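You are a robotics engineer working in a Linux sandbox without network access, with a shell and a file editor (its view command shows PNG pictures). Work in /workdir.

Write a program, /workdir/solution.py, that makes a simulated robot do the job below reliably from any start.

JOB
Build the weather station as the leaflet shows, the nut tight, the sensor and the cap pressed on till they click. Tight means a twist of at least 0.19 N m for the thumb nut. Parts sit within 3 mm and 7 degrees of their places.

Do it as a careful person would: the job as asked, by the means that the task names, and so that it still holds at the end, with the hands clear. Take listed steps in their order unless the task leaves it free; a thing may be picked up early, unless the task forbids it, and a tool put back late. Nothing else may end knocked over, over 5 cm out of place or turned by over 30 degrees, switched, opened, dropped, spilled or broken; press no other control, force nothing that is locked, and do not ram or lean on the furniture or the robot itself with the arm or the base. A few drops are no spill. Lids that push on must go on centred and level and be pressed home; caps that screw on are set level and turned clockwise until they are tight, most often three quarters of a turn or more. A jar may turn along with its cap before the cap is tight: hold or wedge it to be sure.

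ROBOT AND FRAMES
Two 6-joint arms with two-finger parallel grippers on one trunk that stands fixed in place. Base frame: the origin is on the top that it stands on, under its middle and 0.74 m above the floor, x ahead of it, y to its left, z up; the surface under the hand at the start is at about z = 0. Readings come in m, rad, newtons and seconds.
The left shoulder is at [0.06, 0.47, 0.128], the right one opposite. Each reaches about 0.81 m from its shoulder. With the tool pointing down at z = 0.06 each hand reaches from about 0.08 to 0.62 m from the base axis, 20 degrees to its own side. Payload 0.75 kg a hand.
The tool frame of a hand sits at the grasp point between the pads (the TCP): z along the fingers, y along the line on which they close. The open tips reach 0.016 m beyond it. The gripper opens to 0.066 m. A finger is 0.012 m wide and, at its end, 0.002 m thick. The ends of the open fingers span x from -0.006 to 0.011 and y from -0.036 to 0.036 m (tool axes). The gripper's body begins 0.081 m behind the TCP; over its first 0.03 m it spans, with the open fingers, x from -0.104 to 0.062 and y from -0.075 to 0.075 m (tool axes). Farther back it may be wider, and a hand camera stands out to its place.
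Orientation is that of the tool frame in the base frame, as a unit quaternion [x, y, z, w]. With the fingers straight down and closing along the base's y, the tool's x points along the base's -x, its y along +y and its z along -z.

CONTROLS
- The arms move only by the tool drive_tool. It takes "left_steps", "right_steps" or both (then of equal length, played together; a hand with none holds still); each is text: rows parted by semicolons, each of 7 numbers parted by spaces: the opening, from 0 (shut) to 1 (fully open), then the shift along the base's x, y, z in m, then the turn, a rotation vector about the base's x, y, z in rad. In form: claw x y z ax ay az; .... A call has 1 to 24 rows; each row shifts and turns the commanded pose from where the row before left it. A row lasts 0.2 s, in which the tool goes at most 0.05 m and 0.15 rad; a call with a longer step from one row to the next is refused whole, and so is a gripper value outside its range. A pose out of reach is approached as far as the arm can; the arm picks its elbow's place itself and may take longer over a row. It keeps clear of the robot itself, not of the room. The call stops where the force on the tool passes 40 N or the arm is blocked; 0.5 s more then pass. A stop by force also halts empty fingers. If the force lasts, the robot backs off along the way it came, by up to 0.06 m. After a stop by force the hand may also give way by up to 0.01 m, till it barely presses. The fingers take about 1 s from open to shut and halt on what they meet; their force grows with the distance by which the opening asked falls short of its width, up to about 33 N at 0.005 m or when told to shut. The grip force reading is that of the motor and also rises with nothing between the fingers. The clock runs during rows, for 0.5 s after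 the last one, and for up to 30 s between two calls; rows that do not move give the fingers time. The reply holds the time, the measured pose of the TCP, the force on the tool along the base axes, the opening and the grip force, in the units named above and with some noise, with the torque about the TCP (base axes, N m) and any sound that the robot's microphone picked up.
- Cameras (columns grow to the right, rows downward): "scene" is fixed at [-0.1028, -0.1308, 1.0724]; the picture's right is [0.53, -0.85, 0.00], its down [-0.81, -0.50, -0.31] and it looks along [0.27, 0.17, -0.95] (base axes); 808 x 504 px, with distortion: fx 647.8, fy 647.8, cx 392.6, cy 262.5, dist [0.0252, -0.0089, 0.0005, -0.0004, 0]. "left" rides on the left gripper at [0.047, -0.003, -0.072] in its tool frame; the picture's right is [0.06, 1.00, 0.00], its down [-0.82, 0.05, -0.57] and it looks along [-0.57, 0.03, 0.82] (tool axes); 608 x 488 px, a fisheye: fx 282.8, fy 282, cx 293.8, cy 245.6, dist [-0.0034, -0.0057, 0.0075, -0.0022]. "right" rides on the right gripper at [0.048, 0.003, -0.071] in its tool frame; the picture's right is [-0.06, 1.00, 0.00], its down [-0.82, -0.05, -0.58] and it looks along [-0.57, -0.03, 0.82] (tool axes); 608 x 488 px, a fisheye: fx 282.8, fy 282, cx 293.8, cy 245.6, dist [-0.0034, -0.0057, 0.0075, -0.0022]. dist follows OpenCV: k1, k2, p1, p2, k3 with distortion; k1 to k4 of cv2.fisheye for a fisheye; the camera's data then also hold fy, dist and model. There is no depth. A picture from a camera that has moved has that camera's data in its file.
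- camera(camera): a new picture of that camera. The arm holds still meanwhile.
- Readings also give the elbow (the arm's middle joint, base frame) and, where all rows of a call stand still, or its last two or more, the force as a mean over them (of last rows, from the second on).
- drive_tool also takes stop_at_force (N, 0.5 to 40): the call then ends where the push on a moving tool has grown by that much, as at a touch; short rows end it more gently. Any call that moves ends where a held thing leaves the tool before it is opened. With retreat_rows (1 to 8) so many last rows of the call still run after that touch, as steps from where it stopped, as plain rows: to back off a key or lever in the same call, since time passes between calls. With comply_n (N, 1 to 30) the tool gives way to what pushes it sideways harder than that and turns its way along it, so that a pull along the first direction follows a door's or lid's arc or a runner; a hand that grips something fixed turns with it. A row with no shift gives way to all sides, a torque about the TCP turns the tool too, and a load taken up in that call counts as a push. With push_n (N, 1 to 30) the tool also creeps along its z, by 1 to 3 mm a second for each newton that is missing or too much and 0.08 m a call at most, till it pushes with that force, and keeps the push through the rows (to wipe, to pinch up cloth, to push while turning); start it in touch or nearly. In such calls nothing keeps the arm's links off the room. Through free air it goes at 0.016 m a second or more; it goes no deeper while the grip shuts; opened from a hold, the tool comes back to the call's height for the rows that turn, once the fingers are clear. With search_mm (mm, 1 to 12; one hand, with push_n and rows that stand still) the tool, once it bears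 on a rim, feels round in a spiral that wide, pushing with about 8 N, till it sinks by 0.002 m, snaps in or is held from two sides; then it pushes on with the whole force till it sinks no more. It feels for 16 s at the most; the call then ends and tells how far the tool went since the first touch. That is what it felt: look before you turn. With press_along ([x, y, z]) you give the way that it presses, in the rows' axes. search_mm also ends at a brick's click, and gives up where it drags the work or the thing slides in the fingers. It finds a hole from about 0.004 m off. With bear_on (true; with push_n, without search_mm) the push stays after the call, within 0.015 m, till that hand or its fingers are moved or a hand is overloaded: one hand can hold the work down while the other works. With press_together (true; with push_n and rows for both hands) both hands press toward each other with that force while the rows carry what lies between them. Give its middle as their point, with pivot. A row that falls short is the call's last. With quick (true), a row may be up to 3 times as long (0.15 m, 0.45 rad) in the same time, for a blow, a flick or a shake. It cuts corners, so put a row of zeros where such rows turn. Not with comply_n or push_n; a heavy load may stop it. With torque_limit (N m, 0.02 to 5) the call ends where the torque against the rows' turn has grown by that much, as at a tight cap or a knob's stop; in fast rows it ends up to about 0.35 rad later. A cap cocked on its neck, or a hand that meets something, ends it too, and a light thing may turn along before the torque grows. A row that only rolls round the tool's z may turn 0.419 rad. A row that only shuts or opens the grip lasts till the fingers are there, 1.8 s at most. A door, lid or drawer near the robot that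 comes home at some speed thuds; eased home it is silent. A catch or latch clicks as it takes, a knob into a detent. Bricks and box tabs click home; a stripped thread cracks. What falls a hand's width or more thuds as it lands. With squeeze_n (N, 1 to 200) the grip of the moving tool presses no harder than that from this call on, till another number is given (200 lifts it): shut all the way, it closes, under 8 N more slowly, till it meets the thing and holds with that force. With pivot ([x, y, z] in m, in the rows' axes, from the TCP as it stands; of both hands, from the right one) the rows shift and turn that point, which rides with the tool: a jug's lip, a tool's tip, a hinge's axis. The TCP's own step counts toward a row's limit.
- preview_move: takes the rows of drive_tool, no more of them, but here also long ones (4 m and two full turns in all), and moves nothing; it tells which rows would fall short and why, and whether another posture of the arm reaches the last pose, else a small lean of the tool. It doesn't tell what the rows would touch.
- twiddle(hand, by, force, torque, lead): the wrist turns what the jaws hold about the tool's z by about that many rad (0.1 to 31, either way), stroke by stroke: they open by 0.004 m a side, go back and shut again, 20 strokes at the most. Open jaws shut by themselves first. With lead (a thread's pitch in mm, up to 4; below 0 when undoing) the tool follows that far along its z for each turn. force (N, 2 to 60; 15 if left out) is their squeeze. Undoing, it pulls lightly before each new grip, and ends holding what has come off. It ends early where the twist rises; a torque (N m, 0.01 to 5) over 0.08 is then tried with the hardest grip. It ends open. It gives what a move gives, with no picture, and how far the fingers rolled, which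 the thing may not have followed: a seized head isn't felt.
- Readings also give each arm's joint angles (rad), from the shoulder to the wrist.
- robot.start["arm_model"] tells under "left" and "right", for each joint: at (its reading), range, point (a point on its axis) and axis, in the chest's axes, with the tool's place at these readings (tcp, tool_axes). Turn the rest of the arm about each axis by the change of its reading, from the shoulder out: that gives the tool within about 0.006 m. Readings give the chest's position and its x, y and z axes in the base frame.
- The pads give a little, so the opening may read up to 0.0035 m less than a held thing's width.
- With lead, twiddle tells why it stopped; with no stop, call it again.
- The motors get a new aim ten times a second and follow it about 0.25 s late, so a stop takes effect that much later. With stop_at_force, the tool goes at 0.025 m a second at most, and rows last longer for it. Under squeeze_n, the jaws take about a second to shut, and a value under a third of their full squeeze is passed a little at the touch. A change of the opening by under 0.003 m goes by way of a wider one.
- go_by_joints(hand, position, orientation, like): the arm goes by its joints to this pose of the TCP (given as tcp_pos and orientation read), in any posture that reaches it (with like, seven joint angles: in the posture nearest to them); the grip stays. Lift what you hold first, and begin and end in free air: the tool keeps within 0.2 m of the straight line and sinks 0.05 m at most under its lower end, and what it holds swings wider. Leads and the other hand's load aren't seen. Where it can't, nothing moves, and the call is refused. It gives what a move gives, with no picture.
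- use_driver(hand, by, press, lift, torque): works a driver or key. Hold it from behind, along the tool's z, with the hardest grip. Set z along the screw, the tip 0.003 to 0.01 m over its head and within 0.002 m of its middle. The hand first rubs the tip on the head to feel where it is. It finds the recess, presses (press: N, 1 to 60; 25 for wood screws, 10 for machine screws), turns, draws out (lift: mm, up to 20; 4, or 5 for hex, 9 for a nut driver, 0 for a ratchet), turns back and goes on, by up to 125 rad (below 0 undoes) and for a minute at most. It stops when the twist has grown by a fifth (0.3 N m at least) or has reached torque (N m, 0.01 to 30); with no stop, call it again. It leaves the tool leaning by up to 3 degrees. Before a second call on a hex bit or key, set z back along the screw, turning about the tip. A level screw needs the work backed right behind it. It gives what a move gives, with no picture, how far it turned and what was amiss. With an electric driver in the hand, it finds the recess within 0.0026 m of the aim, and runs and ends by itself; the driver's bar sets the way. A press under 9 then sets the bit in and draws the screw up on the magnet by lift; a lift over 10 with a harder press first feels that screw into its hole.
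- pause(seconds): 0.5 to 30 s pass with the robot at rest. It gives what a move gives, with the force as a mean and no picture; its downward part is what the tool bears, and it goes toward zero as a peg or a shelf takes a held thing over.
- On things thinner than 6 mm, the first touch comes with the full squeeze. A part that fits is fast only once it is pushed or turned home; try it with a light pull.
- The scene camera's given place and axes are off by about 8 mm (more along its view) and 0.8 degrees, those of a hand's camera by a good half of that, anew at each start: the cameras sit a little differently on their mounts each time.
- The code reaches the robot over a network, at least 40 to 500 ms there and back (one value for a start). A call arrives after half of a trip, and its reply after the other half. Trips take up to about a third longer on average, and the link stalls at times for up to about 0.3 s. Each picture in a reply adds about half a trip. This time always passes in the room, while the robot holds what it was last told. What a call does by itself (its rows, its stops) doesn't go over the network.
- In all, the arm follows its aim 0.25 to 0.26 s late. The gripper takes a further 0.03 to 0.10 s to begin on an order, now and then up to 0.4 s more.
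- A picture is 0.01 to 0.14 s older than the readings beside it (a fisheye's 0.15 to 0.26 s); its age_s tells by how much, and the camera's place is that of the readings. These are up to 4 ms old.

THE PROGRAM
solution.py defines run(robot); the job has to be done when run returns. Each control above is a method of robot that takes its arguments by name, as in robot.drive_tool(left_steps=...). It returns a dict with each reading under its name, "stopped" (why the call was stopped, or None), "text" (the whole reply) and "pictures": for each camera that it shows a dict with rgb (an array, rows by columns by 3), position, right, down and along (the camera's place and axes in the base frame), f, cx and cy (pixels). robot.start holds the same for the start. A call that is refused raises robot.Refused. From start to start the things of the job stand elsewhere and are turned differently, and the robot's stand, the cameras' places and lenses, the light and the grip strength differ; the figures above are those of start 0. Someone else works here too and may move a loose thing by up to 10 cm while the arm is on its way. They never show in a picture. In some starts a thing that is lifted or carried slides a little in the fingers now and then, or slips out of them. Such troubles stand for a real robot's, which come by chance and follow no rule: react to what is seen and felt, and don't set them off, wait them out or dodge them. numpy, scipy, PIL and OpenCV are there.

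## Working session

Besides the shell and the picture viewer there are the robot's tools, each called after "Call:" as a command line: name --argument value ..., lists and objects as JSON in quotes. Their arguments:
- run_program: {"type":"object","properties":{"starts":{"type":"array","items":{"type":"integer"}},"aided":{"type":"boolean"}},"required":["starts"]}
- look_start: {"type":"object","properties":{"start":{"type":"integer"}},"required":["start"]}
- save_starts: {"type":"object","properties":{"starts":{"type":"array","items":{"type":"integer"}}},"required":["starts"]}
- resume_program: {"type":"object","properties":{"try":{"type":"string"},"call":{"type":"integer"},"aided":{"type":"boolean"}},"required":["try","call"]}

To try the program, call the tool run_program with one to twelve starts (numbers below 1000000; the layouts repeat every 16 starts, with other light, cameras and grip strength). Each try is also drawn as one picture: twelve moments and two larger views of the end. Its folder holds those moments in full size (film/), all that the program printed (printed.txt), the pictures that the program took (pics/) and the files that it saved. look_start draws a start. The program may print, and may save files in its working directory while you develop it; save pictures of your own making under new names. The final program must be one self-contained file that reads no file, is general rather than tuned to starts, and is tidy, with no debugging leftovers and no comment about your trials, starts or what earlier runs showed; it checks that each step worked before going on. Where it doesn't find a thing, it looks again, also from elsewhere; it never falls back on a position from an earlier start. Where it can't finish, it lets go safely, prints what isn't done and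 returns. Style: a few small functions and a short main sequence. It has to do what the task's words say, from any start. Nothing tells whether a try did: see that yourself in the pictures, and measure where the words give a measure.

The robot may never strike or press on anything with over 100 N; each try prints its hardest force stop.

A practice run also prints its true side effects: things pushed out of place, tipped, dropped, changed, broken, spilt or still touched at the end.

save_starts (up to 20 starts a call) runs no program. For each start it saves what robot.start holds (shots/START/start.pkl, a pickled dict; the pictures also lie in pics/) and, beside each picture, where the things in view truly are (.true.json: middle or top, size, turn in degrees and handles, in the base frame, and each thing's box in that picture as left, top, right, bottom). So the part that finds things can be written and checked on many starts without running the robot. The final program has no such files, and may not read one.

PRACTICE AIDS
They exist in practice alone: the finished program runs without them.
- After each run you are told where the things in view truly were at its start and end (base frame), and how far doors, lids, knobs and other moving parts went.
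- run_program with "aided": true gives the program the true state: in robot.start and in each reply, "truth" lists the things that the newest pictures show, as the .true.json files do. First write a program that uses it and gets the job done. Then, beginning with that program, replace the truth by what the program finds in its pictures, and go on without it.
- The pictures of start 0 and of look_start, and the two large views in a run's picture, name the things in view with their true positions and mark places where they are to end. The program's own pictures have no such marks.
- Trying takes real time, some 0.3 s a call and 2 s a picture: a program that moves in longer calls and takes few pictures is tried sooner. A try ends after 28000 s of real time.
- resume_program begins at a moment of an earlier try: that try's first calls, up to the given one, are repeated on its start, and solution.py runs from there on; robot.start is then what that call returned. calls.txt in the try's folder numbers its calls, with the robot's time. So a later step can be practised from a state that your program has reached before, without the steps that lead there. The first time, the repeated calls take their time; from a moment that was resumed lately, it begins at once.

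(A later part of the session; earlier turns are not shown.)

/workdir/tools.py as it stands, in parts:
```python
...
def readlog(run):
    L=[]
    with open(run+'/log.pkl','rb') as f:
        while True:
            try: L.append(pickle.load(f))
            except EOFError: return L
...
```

Call:
run_program --starts '[26]'

```text
start 26: the program ran to its end; ended at 251 s after 131 calls; force stops 0; side effects: none; picture: runs/012_start26/film.png
truly, at the start (base frame, m): mast foot middle [0.223, 0.023, 0.086], turned 63.0 degrees; louvre dish middle [0.231, 0.142, 0.008], turned -4.0 degrees; louvre dish middle [0.34, 0.161, 0.008], turned -133.0 degrees; louvre dish middle [0.204, 0.33, 0.008], turned -90.0 degrees; louvre dish middle [0.366, 0.365, 0.008], turned 9.0 degrees; roof dish middle [0.279, 0.341, 0.008], turned 80.0 degrees; ball bearing middle [0.257, -0.15, 0.021], turned -90.0 degrees; rotor hub middle [0.411, -0.213, 0.011], turned -150.0 degrees; wind cup middle [0.336, -0.385, 0.008], turned -166.0 degrees; wind cup middle [0.442, -0.029, 0.008], turned 100.0 degrees; wind cup middle [0.226, -0.326, 0.009], turned -50.0 degrees; humidity sensor middle [0.369, -0.004, 0.01], turned -72.0 degrees; thumb nut middle [0.174, -0.192, 0.007], turned 126.0 degrees; mast cap middle [0.107, -0.145, 0.012], turned 180.0 degrees; parts board middle [0.295, -0.195, 0.014], turned -90.0 degrees; leaflet middle [0.588, -0.081, 0.133], turned -89.0 degrees
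truly, at the end (base frame, m): mast foot middle [0.223, 0.023, 0.086], turned 63.0 degrees; louvre dish middle [0.231, 0.142, 0.008], turned -4.0 degrees; louvre dish middle [0.34, 0.161, 0.008], turned -133.0 degrees; louvre dish middle [0.204, 0.33, 0.008], turned -90.0 degrees; louvre dish middle [0.366, 0.365, 0.008], turned 9.0 degrees; roof dish middle [0.279, 0.341, 0.008], turned 80.0 degrees; ball bearing middle [0.257, -0.15, 0.021], turned -90.0 degrees; rotor hub middle [0.411, -0.213, 0.011], turned -150.0 degrees; wind cup middle [0.336, -0.385, 0.008], turned -166.0 degrees; wind cup middle [0.442, -0.029, 0.008], turned 100.0 degrees; wind cup middle [0.226, -0.326, 0.009], turned -50.0 degrees; humidity sensor middle [0.369, -0.004, 0.01], turned -72.0 degrees; thumb nut middle [0.174, -0.192, 0.007], turned 126.0 degrees; mast cap middle [0.107, -0.145, 0.012], turned 180.0 degrees; parts board middle [0.295, -0.195, 0.014], turned -90.0 degrees; leaflet middle [0.588, -0.081, 0.133], turned -89.0 degrees
left [7, 2, 3, 1, 1, 2] [0.15 0.15 0.73 0.19 0.07 0.22]
left [6, 6, 2, 8, 1, 2] [0.4  0.28 0.41 0.17 0.09 0.16]
right [2, 8, 4, 2, 4, 1] [0.23 0.52 0.75 0.13 0.16 0.38]
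right [2, 4, 1, 2, 4, 0] [0.51 0.34 0.32 0.13 0.2  0.19]
```

```bash
cd /workdir && grep used runs/012_start26/dev.txt | awk 'NR%2==0' | head -40
```

```text
5    used (0, 0, 0) [ 0.   -0.    0.   -3.14  0.14  9.29] [-0.   -0.    0.   -2.44 -3.56 -1.61]
7    used (0, 0, 0) [ 0.    0.    0.   -1.21  1.25 -1.96] [-0.    0.   -0.    1.39  2.79 -3.9 ]
9    used (0, 0, 0) [ 0.    0.   -0.    2.01 -0.7  -0.55] [-0.    0.   -0.   -0.39  4.49 -3.61]
13    used (0, 0, 0) [  0.     0.     0.    -5.06 -12.16   2.9 ] [ 0.    0.   -0.   -5.06 -0.18  4.32]
17    used (0, 0, 1) [ 0.   -0.   -5.44 -0.53  1.7   3.23] [-0.   -0.   -0.84  2.17 -1.7   1.16]
19    used (0, 0, 0) [ 0.   -0.    0.   -0.9  -1.99  3.91] [ 0.    0.   -0.   -1.82  1.96 -1.23]
25    used (0, 0, 1) [  0.     0.   -11.36   3.36  19.02  -3.55] [-0.    0.   -2.03  1.31  4.45 -3.43]
29    used (0, 0, 1) [ 0.    0.   -4.3   5.22  1.32 -4.59] [ 0.    0.    1.17 -2.59 -2.17 -2.86]
35    used (1, 0, 0) [ 6.15  0.    0.   -1.76  0.59  5.89] [ 2.7  -0.    0.   -2.45  3.38  8.48]
37    used (0, 0, 0) [0.   0.   0.   1.23 9.58 3.94] [ -0.    -0.    -0.     1.21  -7.33 -10.15]
39    used (0, 0, 0) [ 0.    0.    0.   -1.72  5.81 -1.81] [ 0.   -0.    0.    1.5   0.5   1.05]
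43    used (0, 0, 0) [ 0.    0.   -0.   -1.68  2.24  7.23] [ 0.    0.    0.    1.8  -3.66 -5.51]
45    used (0, 0, 0) [0.   0.   0.   0.87 4.21 1.71] [ 0.    0.    0.   -1.23 -3.8   3.  ]
47    used (0, 0, 0) [ 0.   -0.    0.    1.29  2.12 -0.55] [ 0.   -0.   -0.   -2.28  3.83  5.14]
51    used (0, 0, 0) [ 0.    0.    0.    1.69  1.21 -4.79] [ 0.    0.   -0.    1.26  0.96 -4.06]
55    used (0, 0, 0) [0.   0.   0.   2.24 2.56 1.31] [-0.   -0.    0.   -6.21 -1.77  9.22]
57    used (0, 0, 0) [ 0.    0.   -0.   -1.21 -4.16 -0.88] [ 0.   -0.    0.   -2.99  3.04  7.75]
59    used (0, 0, 0) [ 0.   -0.   -0.    6.3  -3.13 -8.09] [-0.   -0.    0.    3.31 -6.23 -7.81]
61    used (0, 0, 0) [ 0.    0.   -0.    0.75 -2.02 -0.63] [ 0.   -0.    0.   -1.33  4.94  8.08]
67    used (0, 0, 0) [ 0.   -0.    0.    1.53  4.07 -2.6 ] [-0.   -0.   -0.   -1.97 -1.33  6.69]
73    used (0, 1, 1) [  0.   -10.34  -6.28  14.12 -13.72 -17.22] [ -0.   -11.06  -2.49  17.74 -18.23 -22.64]
77    used (0, 0, 1) [ 0.    0.   -0.79 -6.84 17.29 13.54] [-0.   -0.   -1.77  4.49 -4.24 -0.88]
79    used (0, 0, 1) [  0.     0.    -5.76  15.33   9.79 -14.34] [-0.   -0.    5.81 -6.58  1.28 10.81]
81    used (0, 0, 1) [ 0.    0.   -1.94 -4.1   5.61  3.05] [ 0.   -0.   -0.3   2.58  1.48 -5.9 ]
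83    used (0, 1, 1) [  0.    -2.21  -2.03  11.57  -3.63 -13.21] [-0.   -1.51 -0.26 -4.05  0.64  2.41]
87    used (0, 0, 0) [ 0.    0.    0.   -4.26 -1.83  9.52] [ 0.    0.   -0.   -2.96 -1.58  8.12]
89    used (0, 0, 1) [ 0.    0.   -2.76 -0.46 -4.04 -0.07] [-0.    0.   -0.87  4.12 -2.28 -8.13]
93    used (0, 0, 0) [ 0.   -0.    0.    2.86  2.24 -5.63] [ -0.    -0.     0.   -10.26  -5.32  11.44]
97    used (0, 0, 1) [ 0.    0.   -3.35 12.99  5.28 -7.87] [-0.   -0.    2.15  3.58 -7.63 -4.49]
99    used (0, 0, 0) [ 0.    0.    0.    7.57 12.02 -9.69] [-0.   -0.   -0.   -1.58 -5.61  4.95]
103    used (0, 0, 1) [ 0.    0.    4.86 -2.52  2.68  3.47] [ 0.    0.    1.85 -4.35  0.69  7.26]
109    used (0, 0, 0) [ 0.    0.    0.   -3.28 -4.49 -1.8 ] [-0.    0.   -0.    1.36 -3.19 -5.59]
113    used (1, 1, 1) [-14.05   2.77  -0.54  18.87   2.24 -22.38] [-7.62  2.01  2.49 -0.32 -1.99 -0.59]
115    used (0, 0, 1) [ 0.    0.    4.89  0.99 -4.43  0.22] [ 0.    0.    0.24 -0.38 -1.44  1.37]
121    used (0, 0, 1) [ 0.   -0.   -1.9   7.55  1.02 -0.92] [-0.    0.   -1.7   9.32 -0.83 -2.66]
125    used (0, 0, 0) [ 0.    0.   -0.   -6.08 -8.04 -2.6 ] [ 0.    0.   -0.   -3.32 -5.52  0.55]
127    used (0, 0, 0) [ 0.    0.   -0.    1.74  5.13 -2.13] [ 0.   -0.    0.    1.73  5.13 -0.15]
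```

```bash
cd /workdir && python - <<'E'
from tools import *
for s in (17,19,21,26):
    L=readlog(f'runs/009_start{s}'); keys=set(L[1][3])
    for i,(n,name,kw,r) in enumerate(L):
        if 'push_n' in kw:
            h='left' if 'left_steps' in kw else 'right'; p=[l for l in L[:i] if h+'_tcp_pos' in l[3]][-1][3]
            print(s,n,p['time_s'],r['time_s'],p[h+'_tcp_pos'],r[h+'_tcp_pos'],p[h+'_wrist_force'],r[h+'_wrist_force'],r[h+'_grasp_force'])
        if set(r)-keys: print(s,n,{k:r[k] for k in set(r)-keys})
print(L[84][3]['text']); print(L[85][3])
E
```

```text
17 0 {'arm_model': {'left': {'at': [0.89553, 0.21834, 0.0, 1.32034, 0.00052, 1.61984, 0.8889], 'range': [[-3.05433, 3.05433], [-1.81514, 1.22173], [0.0, 0.0], [0.03491, 3.10669], [-3.05433, 3.05433], [-1.8326, 2.19911], [-3.05433, 3.05433]], 'point': [[0.06, 0.47, -0.048], [0.06, 0.47, 0.0], [0.06, 0.47, 0.0], [0.137, 0.3739, 0.28], [0.2619, 0.2179, 0.2864], [0.3244, 0.1399, 0.2896], [0.3233, 0.1412, 0.1849]], 'axis': [[0.0, 0.0, -1.0], [0.7805, 0.6251, 0.0], [0.0, 0.0, 0.0], [0.7805, 0.6251, 0.0], [-0.6248, 0.7801, -0.0321], [0.7805, 0.6251, -0.0005], [0.011, -0.0128, 0.9999]], 'slides': [False, False, False, False, False, False, False], 'tcp': [0.3223, 0.1424, 0.0899], 'tool_axes': [[-0.9999, 0.0058, 0.0102], [0.0059, 0.9999, 0.0128], [-0.0102, 0.0128, -0.9999]]}, 'right': {'at': [0.89186, 0.19618, 0.0, 1.35141, 0.00052, 1.61076, 0.88575], 'range': [[-3.05433, 3.05433], [-1.81514, 1.22173], [0.0, 0.0], [0.03491, 3.10669], [-3.05433, 3.05433], [-1.8326, 2.19911], [-3.05433, 3.05433]], 'point': [[0.06, -0.47, -0.048], [0.06, -0.47, 0.0], [0.06, -0.47, 0.0], [0.1334, -0.379, 0.2827], [0.2589, -0.2234, 0.2873], [0.3217, -0.1456, 0.2896], [0.3206, -0.1469, 0.1849]], 'axis': [[0.0, 0.0, 1.0], [-0.7783, 0.6279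, 0.0], [0.0, 0.0, 0.0], [-0.7783, 0.6279, 0.0], [0.6277, 0.7781, 0.0232], [-0.7783, 0.6279, 0.0006], [-0.011, -0.0126, -0.9999]], 'slides': [False, False, False, False, False, False, False], 'tcp': [0.3196, -0.1481, 0.0899], 'tool_axes': [[-0.9999, -0.0053, 0.0102], [-0.0054, 0.9999, -0.0126], [-0.0102, -0.0126, -0.9999]]}}}
17 2 {"left joints allow a turn about the tool's z of": [3.142, -2.793]}
17 3 {"left joints allow a turn about the tool's z of": [3.665, -2.443]}
17 4 {'taken': ''}
17 5 {"left joints allow a turn about the tool's z of": [3.316, -2.618]}
17 6 {'taken': ''}
17 7 {"left joints allow a turn about the tool's z of": [1.396, -4.538]}
17 8 {'taken': ''}
17 9 {"left joints allow a turn about the tool's z of": [1.571, -4.363]}
17 10 {'taken': ''}
17 11 {"left joints allow a turn about the tool's z of": [2.618, -3.491]}
17 12 {'taken': ''}
17 13 {"left joints allow a turn about the tool's z of": [2.618, -3.491]}
17 14 {'taken': ''}
17 15 {"left joints allow a turn about the tool's z of": [4.189, -1.745]}
17 16 {'taken': ''}
17 17 {"left joints allow a turn about the tool's z of": [3.142, -2.793]}
17 18 {'taken': ''}
17 19 {"left joints allow a turn about the tool's z of": [3.84, -2.094]}
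17 20 {'taken': ''}
17 21 {"left joints allow a turn about the tool's z of": [3.665, -2.443]}
17 22 {'taken': ''}
17 23 {"left joints allow a turn about the tool's z of": [3.142, -2.967]}
17 24 {'taken': ''}
17 25 {"left joints allow a turn about the tool's z of": [2.967, -2.967]}
17 26 {'taken': ''}
17 27 {"left joints allow a turn about the tool's z of": [1.745, -4.189]}
17 28 {'taken': ''}
17 29 {"left joints allow a turn about the tool's z of": [4.712, -1.222]}
17 30 {'taken': ''}
17 31 {"left joints allow a turn about the tool's z of": [4.014, -2.094]}
17 32 {'taken': ''}
17 34 {'taken': ''}
17 36 {'taken': ''}
17 38 {'taken': ''}
17 40 {'taken': ''}
17 42 {'taken': ''}
17 44 {'taken': ''}
17 46 {'taken': ''}
17 48 {'taken': ''}
17 50 {'taken': ''}
17 52 {'taken': ''}
17 54 {'taken': ''}
17 56 {'taken': ''}
17 58 {'taken': ''}
17 60 {'taken': ''}
17 62 {'taken': ''}
17 64 {'taken': ''}
17 73 {'left_mean force': [0.1, -0.29, -0.18], 'right_mean force': [9.85, 6.78, -1.01]}
17 77 {"left joints allow a turn about the tool's z of": [1.396, -4.538]}
17 78 {"left joints allow a turn about the tool's z of": [1.222, -4.712]}
17 79 {'taken': ''}
17 80 {'taken': ''}
17 82 {'taken': ''}
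17 83 {'taken': ''}
17 90 {'taken': ''}
17 91 {'taken': ''}
17 92 162.0 180.8 [0.2747, 0.0251, 0.0463] [0.2712, 0.0235, 0.0386] [1.8, 6.3, -1.6] [6.4, 2.0, 4.6] 23.6
17 92 {'the right tool went since the first touch': [-0.0046, -0.0016, 0.0], 'left_mean force': [-2.57, 2.32, 1.52], 'right_mean force': [1.22, -1.74, 10.35]}
17 93 {'taken': ''}
17 94 {'taken': ''}
17 95 {'left_mean force': [-1.56, 1.18, 1.22], 'right_mean force': [1.9, -0.78, 3.67]}
17 97 {'taken': ''}
17 98 {'taken': ''}
17 100 {"left joints allow a turn about the tool's z of": [0.698, -5.236]}
17 101 {'taken': ''}
17 102 {"left joints allow a turn about the tool's z of": [0.873, -5.236]}
17 103 {"left joints allow a turn about the tool's z of": [0.698, -5.236]}
17 104 {"left joints allow a turn about the tool's z of": [0.698, -5.236]}
17 105 {'left_mean force': [1.83, -2.47, 5.28], "left joints allow a turn about the tool's z of": [0.698, -5.236], 'right_mean force': [4.26, 2.46, 1.25]}
17 106 {"left joints allow a turn about the tool's z of": [0.873, -5.061]}
17 107 {"left joints allow a turn about the tool's z of": [1.396, -4.538]}
17 109 {'taken': ''}
17 110 {'taken': ''}
17 111 {"left joints allow a turn about the tool's z of": [1.396, -4.538]}
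17 112 {'taken': ''}
17 113 {'taken': ''}
17 114 {"left joints allow a turn about the tool's z of": [1.396, -4.538]}
17 115 {"left joints allow a turn about the tool's z of": [1.396, -4.538]}
17 116 {"left joints allow a turn about the tool's z of": [1.396, -4.538]}
17 117 {"left joints allow a turn about the tool's z of": [1.396, -4.538]}
17 118 {"left joints allow a turn about the tool's z of": [1.396, -4.538]}
17 119 {"left joints allow a turn about the tool's z of": [1.396, -4.538]}
17 120 {"left joints allow a turn about the tool's z of": [1.396, -4.538]}
17 121 {"left joints allow a turn about the tool's z of": [1.396, -4.712]}
17 122 {"left joints allow a turn about the tool's z of": [1.396, -4.712]}
17 123 {"left joints allow a turn about the tool's z of": [1.222, -4.712]}
17 124 {"left joints allow a turn about the tool's z of": [1.222, -4.712]}
17 125 {'taken': ''}
17 126 {'taken': ''}
17 127 {'left_mean force': [2.13, -2.58, 4.24], "left joints allow a turn about the tool's z of": [1.222, -4.712], 'right_mean force': [-0.49, -1.07, 1.17]}
17 128 {"left joints allow a turn about the tool's z of": [1.222, -4.712]}
17 129 {'taken': ''}
17 130 {'taken': ''}
17 131 {"left joints allow a turn about the tool's z of": [4.363, -1.571]}
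17 132 {"left joints allow a turn about the tool's z of": [5.236, -0.873]}
17 133 {'taken': ''}
17 134 {"left joints allow a turn about the tool's z of": [3.84, -0.698]}
17 135 {"left joints allow a turn about the tool's z of": [3.84, -0.698]}
17 136 {"left joints allow a turn about the tool's z of": [3.84, -0.698]}
17 137 {'left_mean force': [-0.23, -2.74, 2.16], "left joints allow a turn about the tool's z of": [3.84, -0.698], 'right_mean force': [-0.19, -0.7, 0.61]}
17 138 {"left joints allow a turn about the tool's z of": [5.061, -0.873]}
17 139 {"left joints allow a turn about the tool's z of": [2.793, -3.142]}
17 140 {"left joints allow a turn about the tool's z of": [2.269, -3.665]}
17 142 {'taken': ''}
17 143 {'taken': ''}
17 144 {"left joints allow a turn about the tool's z of": [2.269, -3.665]}
17 145 {'taken': ''}
17 146 {'taken': ''}
17 147 {"left joints allow a turn about the tool's z of": [2.269, -3.665]}
17 148 {"left joints allow a turn about the tool's z of": [2.269, -3.665]}
17 149 {"left joints allow a turn about the tool's z of": [2.269, -3.665]}
17 150 {"left joints allow a turn about the tool's z of": [2.269, -3.665]}
17 151 {"left joints allow a turn about the tool's z of": [2.269, -3.665]}
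17 152 {"left joints allow a turn about the tool's z of": [2.269, -3.665]}
17 153 {"left joints allow a turn about the tool's z of": [2.269, -3.665]}
17 154 {"left joints allow a turn about the tool's z of": [2.269, -3.665]}
17 155 {"left joints allow a turn about the tool's z of": [2.269, -3.665]}
17 156 {"left joints allow a turn about the tool's z of": [2.269, -3.84]}
17 157 {"left joints allow a turn about the tool's z of": [2.269, -3.84]}
17 158 {"left joints allow a turn about the tool's z of": [2.094, -3.84]}
17 159 {"left joints allow a turn about the tool's z of": [2.094, -3.84]}
17 160 {"left joints allow a turn about the tool's z of": [2.094, -3.84]}
17 161 {'taken': ''}
17 162 {'taken': ''}
17 163 {'left_mean force': [0.48, -0.65, 3.39], "left joints allow a turn about the tool's z of": [2.094, -3.84], 'right_mean force': [-0.01, -1.49, 1.18]}
17 164 {"left joints allow a turn about the tool's z of": [2.094, -3.84]}
17 165 {'taken': ''}
17 166 {'taken': ''}
19 0 {'arm_model': {'left': {'at': [0.96482, 0.61121, 0.0, 0.69761, 0.0014, 1.85127, 0.95819], 'range': [[-3.05433, 3.05433], [-1.81514, 1.22173], [0.0, 0.0], [0.03491, 3.10669], [-3.05433, 3.05433], [-1.8326, 2.19911], [-3.05433, 3.05433]], 'point': [[0.06, 0.47, -0.048], [0.06, 0.47, 0.0], [0.06, 0.47, 0.0], [0.1858, 0.2884, 0.2116], [0.2958, 0.1296, 0.2634], [0.3508, 0.0502, 0.2893], [0.3496, 0.0517, 0.1845]], 'axis': [[0.0, 0.0, -1.0], [0.822, 0.5695, 0.0], [0.0, 0.0, 0.0], [0.822, 0.5695, 0.0], [-0.5501, 0.7939, -0.259], [0.8222, 0.5692, -0.0014], [0.0116, -0.0143, 0.9998]], 'slides': [False, False, False, False, False, False, False], 'tcp': [0.3486, 0.0531, 0.0896], 'tool_axes': [[-0.9999, 0.0061, 0.0109], [0.0063, 0.9999, 0.0142], [-0.0108, 0.0143, -0.9998]]}, 'right': {'at': [0.54838, -0.06178, 0.0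, 1.54287, 0.00157, 1.67237, 0.54454], 'range': [[-3.05433, 3.05433], [-1.81514, 1.22173], [0.0, 0.0], [0.03491, 3.10669], [-3.05433, 3.05433], [-1.8326, 2.19911], [-3.05433, 3.05433]], 'point': [[0.06, -0.47, -0.048], [0.06, -0.47, 0.0], [0.06, -0.47, 0.0], [0.0949, -0.4487, 0.3031], [0.2649, -0.3448, 0.321], [0.3499, -0.2929, 0.33], [0.3488, -0.2934, 0.2253]], 'axis': [[0.0, 0.0, 1.0], [-0.5212, 0.8534, 0.0], [0.0, 0.0, 0.0], [-0.5212, 0.8534, 0.0], [0.85, 0.5192, 0.0895], [-0.5214, 0.8533, 0.0015], [-0.011, -0.0049, -0.9999]], 'slides': [False, False, False, False, False, False, False], 'tcp': [0.3478, -0.2939, 0.1303], 'tool_axes': [[-0.9999, -0.0031, 0.0102], [-0.0031, 1.0, -0.0049], [-0.0102, -0.0049, -0.9999]]}}}
19 2 {"left joints allow a turn about the tool's z of": [3.142, -2.793]}
19 3 {"left joints allow a turn about the tool's z of": [3.665, -2.443]}
19 4 {'taken': ''}
19 5 {"left joints allow a turn about the tool's z of": [3.316, -2.618]}
19 6 {'taken': ''}
19 7 {"left joints allow a turn about the tool's z of": [1.396, -4.538]}
19 8 {'taken': ''}
19 9 {"left joints allow a turn about the tool's z of": [1.571, -4.363]}
19 10 {'taken': ''}
19 11 {"left joints allow a turn about the tool's z of": [2.443, -3.491]}
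19 12 {'taken': ''}
19 13 {"left joints allow a turn about the tool's z of": [2.618, -3.491]}
19 14 {'taken': ''}
19 15 {"left joints allow a turn about the tool's z of": [4.189, -1.745]}
19 16 {'taken': ''}
19 17 {"left joints allow a turn about the tool's z of": [3.142, -2.793]}
19 18 {'taken': ''}
19 19 {"left joints allow a turn about the tool's z of": [3.84, -2.094]}
19 20 {'taken': ''}
19 21 {"left joints allow a turn about the tool's z of": [3.665, -2.443]}
19 22 {'taken': ''}
19 23 {"left joints allow a turn about the tool's z of": [3.142, -2.967]}
19 24 {'taken': ''}
19 25 {"left joints allow a turn about the tool's z of": [2.967, -2.967]}
19 26 {'taken': ''}
19 27 {"left joints allow a turn about the tool's z of": [1.745, -4.189]}
19 28 {'taken': ''}
19 29 {"left joints allow a turn about the tool's z of": [4.712, -1.222]}
19 30 {'taken': ''}
19 31 {"left joints allow a turn about the tool's z of": [4.014, -2.094]}
19 32 {'taken': ''}
19 34 {'taken': ''}
19 36 {'taken': ''}
19 38 {'taken': ''}
19 40 {'taken': ''}
19 42 {'taken': ''}
19 44 {'taken': ''}
19 46 {'taken': ''}
19 48 {'taken': ''}
19 50 {'taken': ''}
19 52 {'taken': ''}
19 54 {'taken': ''}
19 56 {'taken': ''}
19 58 {'taken': ''}
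19 60 {'taken': ''}
19 62 {'taken': ''}
19 63 {"left joints allow a turn about the tool's z of": [0.873, -5.236]}
19 64 {'taken': ''}
19 65 {"left joints allow a turn about the tool's z of": [0.698, -5.236]}
19 66 {"left joints allow a turn about the tool's z of": [0.698, -5.236]}
19 67 {"left joints allow a turn about the tool's z of": [0.698, -5.236]}
19 68 {"left joints allow a turn about the tool's z of": [0.698, -5.236]}
19 69 {'left_mean force': [4.82, -4.69, -0.43], "left joints allow a turn about the tool's z of": [0.698, -5.236], 'right_mean force': [0.41, 1.21, -0.11]}
19 70 {"left joints allow a turn about the tool's z of": [0.873, -5.061]}
19 71 {"left joints allow a turn about the tool's z of": [0.873, -5.236]}
19 73 {'taken': ''}
19 74 {'taken': ''}
19 75 {"left joints allow a turn about the tool's z of": [0.698, -5.236]}
19 76 {'taken': ''}
19 77 {'taken': ''}
19 78 {"left joints allow a turn about the tool's z of": [0.698, -5.236]}
19 79 {"left joints allow a turn about the tool's z of": [0.698, -5.236]}
19 80 {"left joints allow a turn about the tool's z of": [0.698, -5.236]}
19 81 {"left joints allow a turn about the tool's z of": [0.698, -5.236]}
19 82 {'taken': ''}
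19 83 {'taken': ''}
19 84 167.1 172.0 [0.1536, -0.012, 0.0655] [0.1535, -0.0127, 0.0557] [-8.5, 14.0, 0.8] [-3.7, 6.3, 0.8] 33.6
19 84 {"left joints allow a turn about the tool's z of": [0.698, -5.236], 'left_mean force': [-2.63, 9.96, 9.58], 'right_mean force': [0.5, -2.68, 1.05], 'stopped in row 4 (left hand)': 'it sank and bears again, or is held from two sides; the commanded pose is now the measured one', 'the left tool went since the first touch': [-0.0002, 0.0, -0.0034]}
19 85 {'taken': ''}
19 86 {'taken': ''}
19 87 {'left_mean force': [0.13, -0.02, 0.35], "left joints allow a turn about the tool's z of": [0.698, -5.236], 'right_mean force': [-1.94, 2.13, -1.17]}
19 88 {"left joints allow a turn about the tool's z of": [0.873, -5.236]}
19 89 {"left joints allow a turn about the tool's z of": [1.047, -4.887]}
19 90 {'taken': ''}
19 91 {"left joints allow a turn about the tool's z of": [1.047, -4.887]}
19 92 {"left joints allow a turn about the tool's z of": [1.047, -4.887]}
19 93 {"left joints allow a turn about the tool's z of": [1.047, -4.887]}
19 94 {"left joints allow a turn about the tool's z of": [1.047, -4.887]}
19 95 {"left joints allow a turn about the tool's z of": [1.047, -4.887]}
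19 96 {"left joints allow a turn about the tool's z of": [1.047, -4.887]}
19 97 {"left joints allow a turn about the tool's z of": [1.047, -4.887]}
19 98 {"left joints allow a turn about the tool's z of": [1.047, -4.887]}
19 99 {'left_mean force': [0.06, -8.41, -1.53], "left joints allow a turn about the tool's z of": [1.047, -4.887], 'right_mean force': [-0.88, 0.8, -0.84]}
19 100 {"left joints allow a turn about the tool's z of": [1.222, -4.712]}
19 101 {"left joints allow a turn about the tool's z of": [1.92, -4.014]}
19 103 {'taken': ''}
19 104 {'taken': ''}
19 105 {'left_mean force': [-3.18, 8.38, -2.26], "left joints allow a turn about the tool's z of": [1.92, -4.014], 'right_mean force': [-2.34, -3.22, -1.2]}
19 106 {"left joints allow a turn about the tool's z of": [1.92, -4.014]}
21 0 {'arm_model': {'left': {'at': [0.2714, -0.09198, 0.0, 1.60937, -0.0014, 1.63991, 0.26983], 'range': [[-3.05433, 3.05433], [-1.81514, 1.22173], [0.0, 0.0], [0.03491, 3.10669], [-3.05433, 3.05433], [-1.8326, 2.19911], [-3.05433, 3.05433]], 'point': [[0.06, 0.47, -0.048], [0.06, 0.47, 0.0], [0.06, 0.47, 0.0], [0.0906, 0.4615, 0.3042], [0.283, 0.408, 0.3149], [0.3792, 0.3812, 0.3203], [0.3777, 0.3818, 0.2155]], 'axis': [[0.0, 0.0, -1.0], [0.2681, 0.9634, 0.0], [0.0, 0.0, 0.0], [0.2681, 0.9634, 0.0], [-0.962, 0.2677, -0.0534], [0.268, 0.9634, 0.0014], [0.0147, -0.0055, 0.9999]], 'slides': [False, False, False, False, False, False, False], 'tcp': [0.3763, 0.3823, 0.1206], 'tool_axes': [[-0.9999, 0.0007, 0.0139], [0.0008, 1.0, 0.0055], [-0.0139, 0.0055, -0.9999]]}, 'right': {'at': [0.00087, -0.06615, 0.0, 1.72962, -0.00209, 1.49156, 0.00192], 'range': [[-3.05433, 3.05433], [-1.81514, 1.22173], [0.0, 0.0], [0.03491, 3.10669], [-3.05433, 3.05433], [-1.8326, 2.19911], [-3.05433, 3.05433]], 'point':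 [[0.06, -0.47, -0.048], [0.06, -0.47, 0.0], [0.06, -0.47, 0.0], [0.0996, -0.47, 0.3033], [0.2987, -0.4698, 0.2848], [0.3983, -0.4697, 0.2755], [0.3969, -0.4699, 0.1708]], 'axis': [[0.0, 0.0, 1.0], [-0.0009, 1.0, 0.0], [0.0, 0.0, 0.0], [-0.0009, 1.0, 0.0], [0.9957, 0.0009, -0.0927], [-0.0011, 1.0, -0.0022], [-0.0136, -0.0022, -0.9999]], 'slides': [False, False, False, False, False, False, False], 'tcp': [0.3957, -0.4701, 0.0758], 'tool_axes': [[-0.9999, 0.0016, 0.0128], [0.0016, 1.0, -0.0022], [-0.0128, -0.0022, -0.9999]]}}}
21 2 {"left joints allow a turn about the tool's z of": [3.142, -2.793]}
21 3 {"left joints allow a turn about the tool's z of": [3.665, -2.443]}
21 4 {'taken': ''}
21 5 {"left joints allow a turn about the tool's z of": [3.316, -2.618]}
21 6 {'taken': ''}
21 7 {"left joints allow a turn about the tool's z of": [1.396, -4.538]}
21 8 {'taken': ''}
21 9 {"left joints allow a turn about the tool's z of": [1.571, -4.363]}
21 10 {'taken': ''}
21 11 {"left joints allow a turn about the tool's z of": [2.443, -3.491]}
21 12 {'taken': ''}
21 13 {"left joints allow a turn about the tool's z of": [2.618, -3.491]}
21 14 {'taken': ''}
21 15 {"left joints allow a turn about the tool's z of": [4.189, -1.745]}
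21 16 {'taken': ''}
21 17 {"left joints allow a turn about the tool's z of": [3.142, -2.793]}
21 18 {'taken': ''}
21 19 {"left joints allow a turn about the tool's z of": [3.84, -2.094]}
21 20 {'taken': ''}
21 21 {"left joints allow a turn about the tool's z of": [3.665, -2.443]}
21 22 {'taken': ''}
21 23 {"left joints allow a turn about the tool's z of": [3.142, -2.967]}
21 24 {'taken': ''}
21 25 {"left joints allow a turn about the tool's z of": [2.967, -2.967]}
21 26 {'taken': ''}
21 27 {"left joints allow a turn about the tool's z of": [1.745, -4.189]}
21 28 {'taken': ''}
21 29 {"left joints allow a turn about the tool's z of": [4.712, -1.222]}
21 30 {'taken': ''}
21 31 {"left joints allow a turn about the tool's z of": [4.014, -2.094]}
21 32 {'taken': ''}
21 34 {'taken': ''}
21 36 {'taken': ''}
21 38 {'taken': ''}
21 40 {'taken': ''}
21 42 {'taken': ''}
21 44 {'taken': ''}
21 46 {'taken': ''}
21 48 {'taken': ''}
21 50 {'taken': ''}
21 52 {'taken': ''}
21 54 {'taken': ''}
21 56 {'taken': ''}
21 58 {'taken': ''}
21 60 {'taken': ''}
21 62 {'taken': ''}
21 63 {"left joints allow a turn about the tool's z of": [5.061, -0.873]}
21 64 {'taken': ''}
21 65 {"left joints allow a turn about the tool's z of": [5.061, -0.873]}
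21 66 {"left joints allow a turn about the tool's z of": [5.061, -0.873]}
21 67 {"left joints allow a turn about the tool's z of": [5.061, -0.873]}
21 68 {'left_mean force': [-3.71, 10.49, 3.23], "left joints allow a turn about the tool's z of": [5.061, -0.873], 'right_mean force': [1.37, 1.32, -0.18]}
21 69 {"left joints allow a turn about the tool's z of": [4.887, -1.047]}
21 70 {"left joints allow a turn about the tool's z of": [5.236, -0.873]}
21 71 {"left joints allow a turn about the tool's z of": [5.236, -0.698]}
21 73 {'taken': ''}
21 74 {'taken': ''}
21 75 {"left joints allow a turn about the tool's z of": [5.236, -0.698]}
21 76 {'taken': ''}
21 77 {'taken': ''}
21 78 {"left joints allow a turn about the tool's z of": [5.236, -0.698]}
21 79 {"left joints allow a turn about the tool's z of": [5.236, -0.698]}
21 80 {"left joints allow a turn about the tool's z of": [5.236, -0.698]}
21 81 {"left joints allow a turn about the tool's z of": [5.236, -0.698]}
21 82 {"left joints allow a turn about the tool's z of": [5.236, -0.698]}
21 83 {"left joints allow a turn about the tool's z of": [5.236, -0.698]}
21 84 {'taken': ''}
21 85 {'taken': ''}
21 86 187.5 193.2 [0.2234, 0.1214, 0.0459] [0.2228, 0.1215, 0.0365] [1.3, -9.3, -3.7] [1.4, 2.1, 1.1] 33.0
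21 86 {"left joints allow a turn about the tool's z of": [5.411, -0.698], 'left_mean force': [-1.98, 2.04, 10.58], 'right_mean force': [-2.79, -3.18, 0.87], 'stopped in row 4 (left hand)': 'it sank and bears again, or is held from two sides; the commanded pose is now the measured one', 'the left tool went since the first touch': [-0.0006, -0.0002, -0.001]}
21 87 {'taken': ''}
21 88 {'taken': ''}
21 89 {'heard': 'pop', 'left_mean force': [-0.25, 2.02, 0.42], "left joints allow a turn about the tool's z of": [5.411, -0.698], 'right_mean force': [-2.39, -2.83, -0.99]}
21 90 {"left joints allow a turn about the tool's z of": [5.236, -0.698]}
21 91 {'taken': ''}
21 92 {'taken': ''}
21 93 {"left joints allow a turn about the tool's z of": [1.92, -4.014]}
21 94 {"left joints allow a turn about the tool's z of": [0.873, -5.061]}
21 95 {'taken': ''}
26 0 {'arm_model': {'left': {'at': [0.89064, 0.19373, 0.0, 1.35054, 0.00157, 1.61443, 0.88506], 'range': [[-3.05433, 3.05433], [-1.81514, 1.22173], [0.0, 0.0], [0.03491, 3.10669], [-3.05433, 3.05433], [-1.8326, 2.19911], [-3.05433, 3.05433]], 'point': [[0.06, 0.47, -0.048], [0.06, 0.47, 0.0], [0.06, 0.47, 0.0], [0.1331, 0.3796, 0.2829], [0.2588, 0.2242, 0.2882], [0.3217, 0.1465, 0.2909], [0.3204, 0.1478, 0.1861]], 'axis': [[0.0, 0.0, -1.0], [0.7775, 0.6289, 0.0], [0.0, 0.0, 0.0], [0.7775, 0.6289, 0.0], [-0.6287, 0.7772, -0.0264], [0.7775, 0.6289, -0.0015], [0.012, -0.0124, 0.9999]], 'slides': [False, False, False, False, False, False, False], 'tcp': [0.3194, 0.149, 0.0912], 'tool_axes': [[-0.9999, 0.0049, 0.0112], [0.005, 0.9999, 0.0124], [-0.0112, 0.0124, -0.9999]]}, 'right': {'at': [0.88209, 0.16528, 0.0, 1.23046, 0.00087, 1.75982, 0.87633], 'range': [[-3.05433, 3.05433], [-1.81514, 1.22173], [0.0, 0.0], [0.03491, 3.10669], [-3.05433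, 3.05433], [-1.8326, 2.19911], [-3.05433, 3.05433]], 'point': [[0.06, -0.47, -0.048], [0.06, -0.47, 0.0], [0.06, -0.47, 0.0], [0.1287, -0.3865, 0.2861], [0.2539, -0.2345, 0.321], [0.3165, -0.1585, 0.3384], [0.3155, -0.1595, 0.2336]], 'axis': [[0.0, 0.0, 1.0], [-0.7721, 0.6355, 0.0], [0.0, 0.0, 0.0], [-0.7721, 0.6355, 0.0], [0.6258, 0.7603, 0.1741], [-0.7722, 0.6354, 0.0008], [-0.0096, -0.0103, -0.9999]], 'slides': [False, False, False, False, False, False, False], 'tcp': [0.3146, -0.1605, 0.1387], 'tool_axes': [[-0.9999, -0.0051, 0.0088], [-0.0052, 0.9999, -0.0102], [-0.0088, -0.0103, -0.9999]]}}}
26 2 {"left joints allow a turn about the tool's z of": [3.142, -2.793]}
26 3 {"left joints allow a turn about the tool's z of": [3.665, -2.443]}
26 4 {'taken': ''}
26 5 {"left joints allow a turn about the tool's z of": [3.316, -2.618]}
26 6 {'taken': ''}
26 7 {"left joints allow a turn about the tool's z of": [1.396, -4.538]}
26 8 {'taken': ''}
26 9 {"left joints allow a turn about the tool's z of": [1.571, -4.363]}
26 10 {'taken': ''}
26 11 {"left joints allow a turn about the tool's z of": [2.443, -3.491]}
26 12 {'taken': ''}
26 13 {"left joints allow a turn about the tool's z of": [2.618, -3.491]}
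26 14 {'taken': ''}
26 15 {"left joints allow a turn about the tool's z of": [4.189, -1.745]}
26 16 {'taken': ''}
26 17 {"left joints allow a turn about the tool's z of": [3.142, -2.793]}
26 18 {'taken': ''}
26 19 {"left joints allow a turn about the tool's z of": [3.84, -2.094]}
26 20 {'taken': ''}
26 21 {"left joints allow a turn about the tool's z of": [3.665, -2.443]}
26 22 {'taken': ''}
26 23 {"left joints allow a turn about the tool's z of": [3.142, -2.967]}
26 24 {'taken': ''}
26 25 {"left joints allow a turn about the tool's z of": [2.967, -2.967]}
26 26 {'taken': ''}
26 27 {"left joints allow a turn about the tool's z of": [1.745, -4.189]}
26 28 {'taken': ''}
26 29 {"left joints allow a turn about the tool's z of": [4.712, -1.222]}
26 30 {'taken': ''}
26 31 {"left joints allow a turn about the tool's z of": [4.014, -2.094]}
26 32 {'taken': ''}
26 34 {'taken': ''}
26 36 {'taken': ''}
26 38 {'taken': ''}
26 40 {'taken': ''}
26 42 {'taken': ''}
26 44 {'taken': ''}
26 46 {'taken': ''}
26 48 {'taken': ''}
26 50 {'taken': ''}
26 52 {'taken': ''}
26 54 {'taken': ''}
26 56 {'taken': ''}
26 58 {'taken': ''}
26 60 {'taken': ''}
26 62 {'taken': ''}
26 64 {'taken': ''}
26 69 {'left_mean force': [0.07, -0.16, -0.28], 'right_mean force': [-3.17, -8.92, 3.24]}
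26 73 {"left joints allow a turn about the tool's z of": [1.571, -4.363]}
26 74 {'taken': ''}
26 75 {'taken': ''}
26 77 {'taken': ''}
26 78 {'taken': ''}
26 82 {'taken': ''}
26 83 {'taken': ''}
26 84 167.4 176.9 [0.2485, 0.0124, 0.0555] [0.2486, 0.0106, 0.0482] [0.9, 1.8, -2.7] [-5.4, -6.6, 0.1] 32.3
26 84 {'the right tool went since the first touch': [-0.0024, -0.0046, -0.0053], 'stopped in row 4 (right hand)': 'it sank and bears again, or is held from two sides; the commanded pose is now the measured one', 'left_mean force': [-2.42, 3.23, 1.93], 'right_mean force': [1.18, 1.65, 9.54]}
26 85 {'taken': ''}
26 86 {'taken': ''}
26 87 {'left_mean force': [0.19, 0.01, -0.75], 'right_mean force': [-5.28, -6.3, 0.3]}
26 89 {'taken': ''}
26 90 {'taken': ''}
26 91 {"left joints allow a turn about the tool's z of": [1.222, -4.712]}
26 92 {'taken': ''}
26 93 {"left joints allow a turn about the tool's z of": [1.222, -4.887]}
26 94 {"left joints allow a turn about the tool's z of": [1.047, -4.887]}
26 95 {"left joints allow a turn about the tool's z of": [1.047, -4.887]}
26 96 {'left_mean force': [-7.2, 0.6, 2.25], "left joints allow a turn about the tool's z of": [1.047, -4.887], 'right_mean force': [2.95, 3.58, -4.2]}
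26 97 {"left joints allow a turn about the tool's z of": [1.396, -4.538]}
26 99 {"left joints allow a turn about the tool's z of": [1.222, -4.712]}
26 101 {'taken': ''}
26 102 {'taken': ''}
26 103 {"left joints allow a turn about the tool's z of": [1.222, -4.712]}
26 104 {'taken': ''}
26 105 {'taken': ''}
26 106 {"left joints allow a turn about the tool's z of": [1.222, -4.712]}
26 107 {"left joints allow a turn about the tool's z of": [1.222, -4.712]}
26 108 {"left joints allow a turn about the tool's z of": [1.222, -4.887]}
26 109 {"left joints allow a turn about the tool's z of": [1.222, -4.887]}
26 110 {"left joints allow a turn about the tool's z of": [1.047, -4.887]}
26 111 {"left joints allow a turn about the tool's z of": [1.047, -4.887]}
26 112 {"left joints allow a turn about the tool's z of": [1.047, -4.887]}
26 113 {"left joints allow a turn about the tool's z of": [1.047, -4.887]}
26 114 {"left joints allow a turn about the tool's z of": [1.047, -4.887]}
26 115 {"left joints allow a turn about the tool's z of": [1.047, -4.887]}
26 116 {'taken': ''}
26 117 {'taken': ''}
26 118 {'left_mean force': [-1.89, 2.98, 2.77], "left joints allow a turn about the tool's z of": [1.047, -4.887], 'right_mean force': [-0.58, -1.4, 0.93]}
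26 119 {"left joints allow a turn about the tool's z of": [1.047, -4.887]}
26 120 {'taken': ''}
26 121 {'taken': ''}
26 122 {"left joints allow a turn about the tool's z of": [4.363, -1.571]}
26 123 {"left joints allow a turn about the tool's z of": [5.236, -0.698]}
26 124 {'taken': ''}
26 125 {"left joints allow a turn about the tool's z of": [5.411, -0.524]}
26 126 {"left joints allow a turn about the tool's z of": [4.014, -0.524]}
26 127 {"left joints allow a turn about the tool's z of": [4.014, -0.524]}
26 128 {'left_mean force': [-0.22, -5.04, 2.19], "left joints allow a turn about the tool's z of": [4.014, -0.524], 'right_mean force': [-0.29, -0.94, 0.41]}
26 129 {"left joints allow a turn about the tool's z of": [5.236, -0.698]}
26 130 {"left joints allow a turn about the tool's z of": [2.269, -3.665]}
26 131 {"left joints allow a turn about the tool's z of": [1.222, -4.712]}
26 132 {'taken': ''}
26 133 {'taken': ''}
26 134 {"left joints allow a turn about the tool's z of": [1.222, -4.712]}
26 135 {'taken': ''}
26 136 {'taken': ''}
26 137 {"left joints allow a turn about the tool's z of": [1.222, -4.712]}
26 138 {"left joints allow a turn about the tool's z of": [1.222, -4.712]}
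26 139 {"left joints allow a turn about the tool's z of": [1.222, -4.712]}
26 140 {"left joints allow a turn about the tool's z of": [1.222, -4.712]}
26 141 {"left joints allow a turn about the tool's z of": [1.222, -4.712]}
26 142 {"left joints allow a turn about the tool's z of": [1.222, -4.712]}
26 143 {"left joints allow a turn about the tool's z of": [1.222, -4.712]}
26 144 {"left joints allow a turn about the tool's z of": [1.222, -4.887]}
26 145 {"left joints allow a turn about the tool's z of": [1.222, -4.887]}
26 146 {"left joints allow a turn about the tool's z of": [1.047, -4.887]}
26 147 {"left joints allow a turn about the tool's z of": [1.047, -4.887]}
26 148 {"left joints allow a turn about the tool's z of": [1.047, -4.887]}
26 149 {"left joints allow a turn about the tool's z of": [1.047, -4.887]}
26 150 {"left joints allow a turn about the tool's z of": [1.047, -4.887]}
26 151 {'taken': ''}
26 152 {'taken': ''}
26 153 {'left_mean force': [-1.18, 0.94, 2.84], "left joints allow a turn about the tool's z of": [1.047, -4.887], 'right_mean force': [-0.24, -0.47, 0.16]}
26 154 {"left joints allow a turn about the tool's z of": [1.047, -4.887]}
26 155 {'taken': ''}
26 156 {'taken': ''}
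time_s: 176.9
left_tcp_pos: [0.2393, 0.0833, 0.0724]
left_orientation: [0.677, 0.659, -0.226, 0.237]
left_wrist_force: [-0.5, -0.1, -1.3]
left_mean force: [-2.42, 3.23, 1.93]
left_ft_torque: [-0.02, 0.07, 0.07]
left_finger_gap: 0.066
left_grasp_force: 0.0
left_joint angles: [0.976, 0.094, 0.0, 2.171, 0.894, 0.452, -1.36]
left_elbow: [0.109, 0.398, 0.4211]
right_tcp_pos: [0.2486, 0.0106, 0.0482]
right_orientation: [0.87, -0.204, -0.435, -0.114]
right_wrist_force: [-5.4, -6.6, 0.1]
right_mean force: [1.18, 1.65, 9.54]
right_ft_torque: [0.07, -0.15, -0.18]
right_finger_gap: 0.0129
right_grasp_force: 32.3
right_joint angles: [0.887, 0.78, 0.0, 1.246, 0.916, 1.447, -2.077]
right_elbow: [0.22, -0.274, 0.2993]
right joints allow a turn about the tool's z of: [5.061, -0.873]
the right tool went since the first touch: [-0.0024, -0.0046, -0.0053]
chest position: [0.0001, -0.0001, 0.1278]
chest axes: [[1.0, 0.0, 0.0], [0.0, 1.0, 0.0], [0.0, 0.0, 1.0]]
stopped in row 4 (right hand): it sank and bears again, or is held from two sides; the commanded pose is now the measured one
{'stopped': None, 'text': 'taken', 'taken': '', 'pics': ['left']}
```

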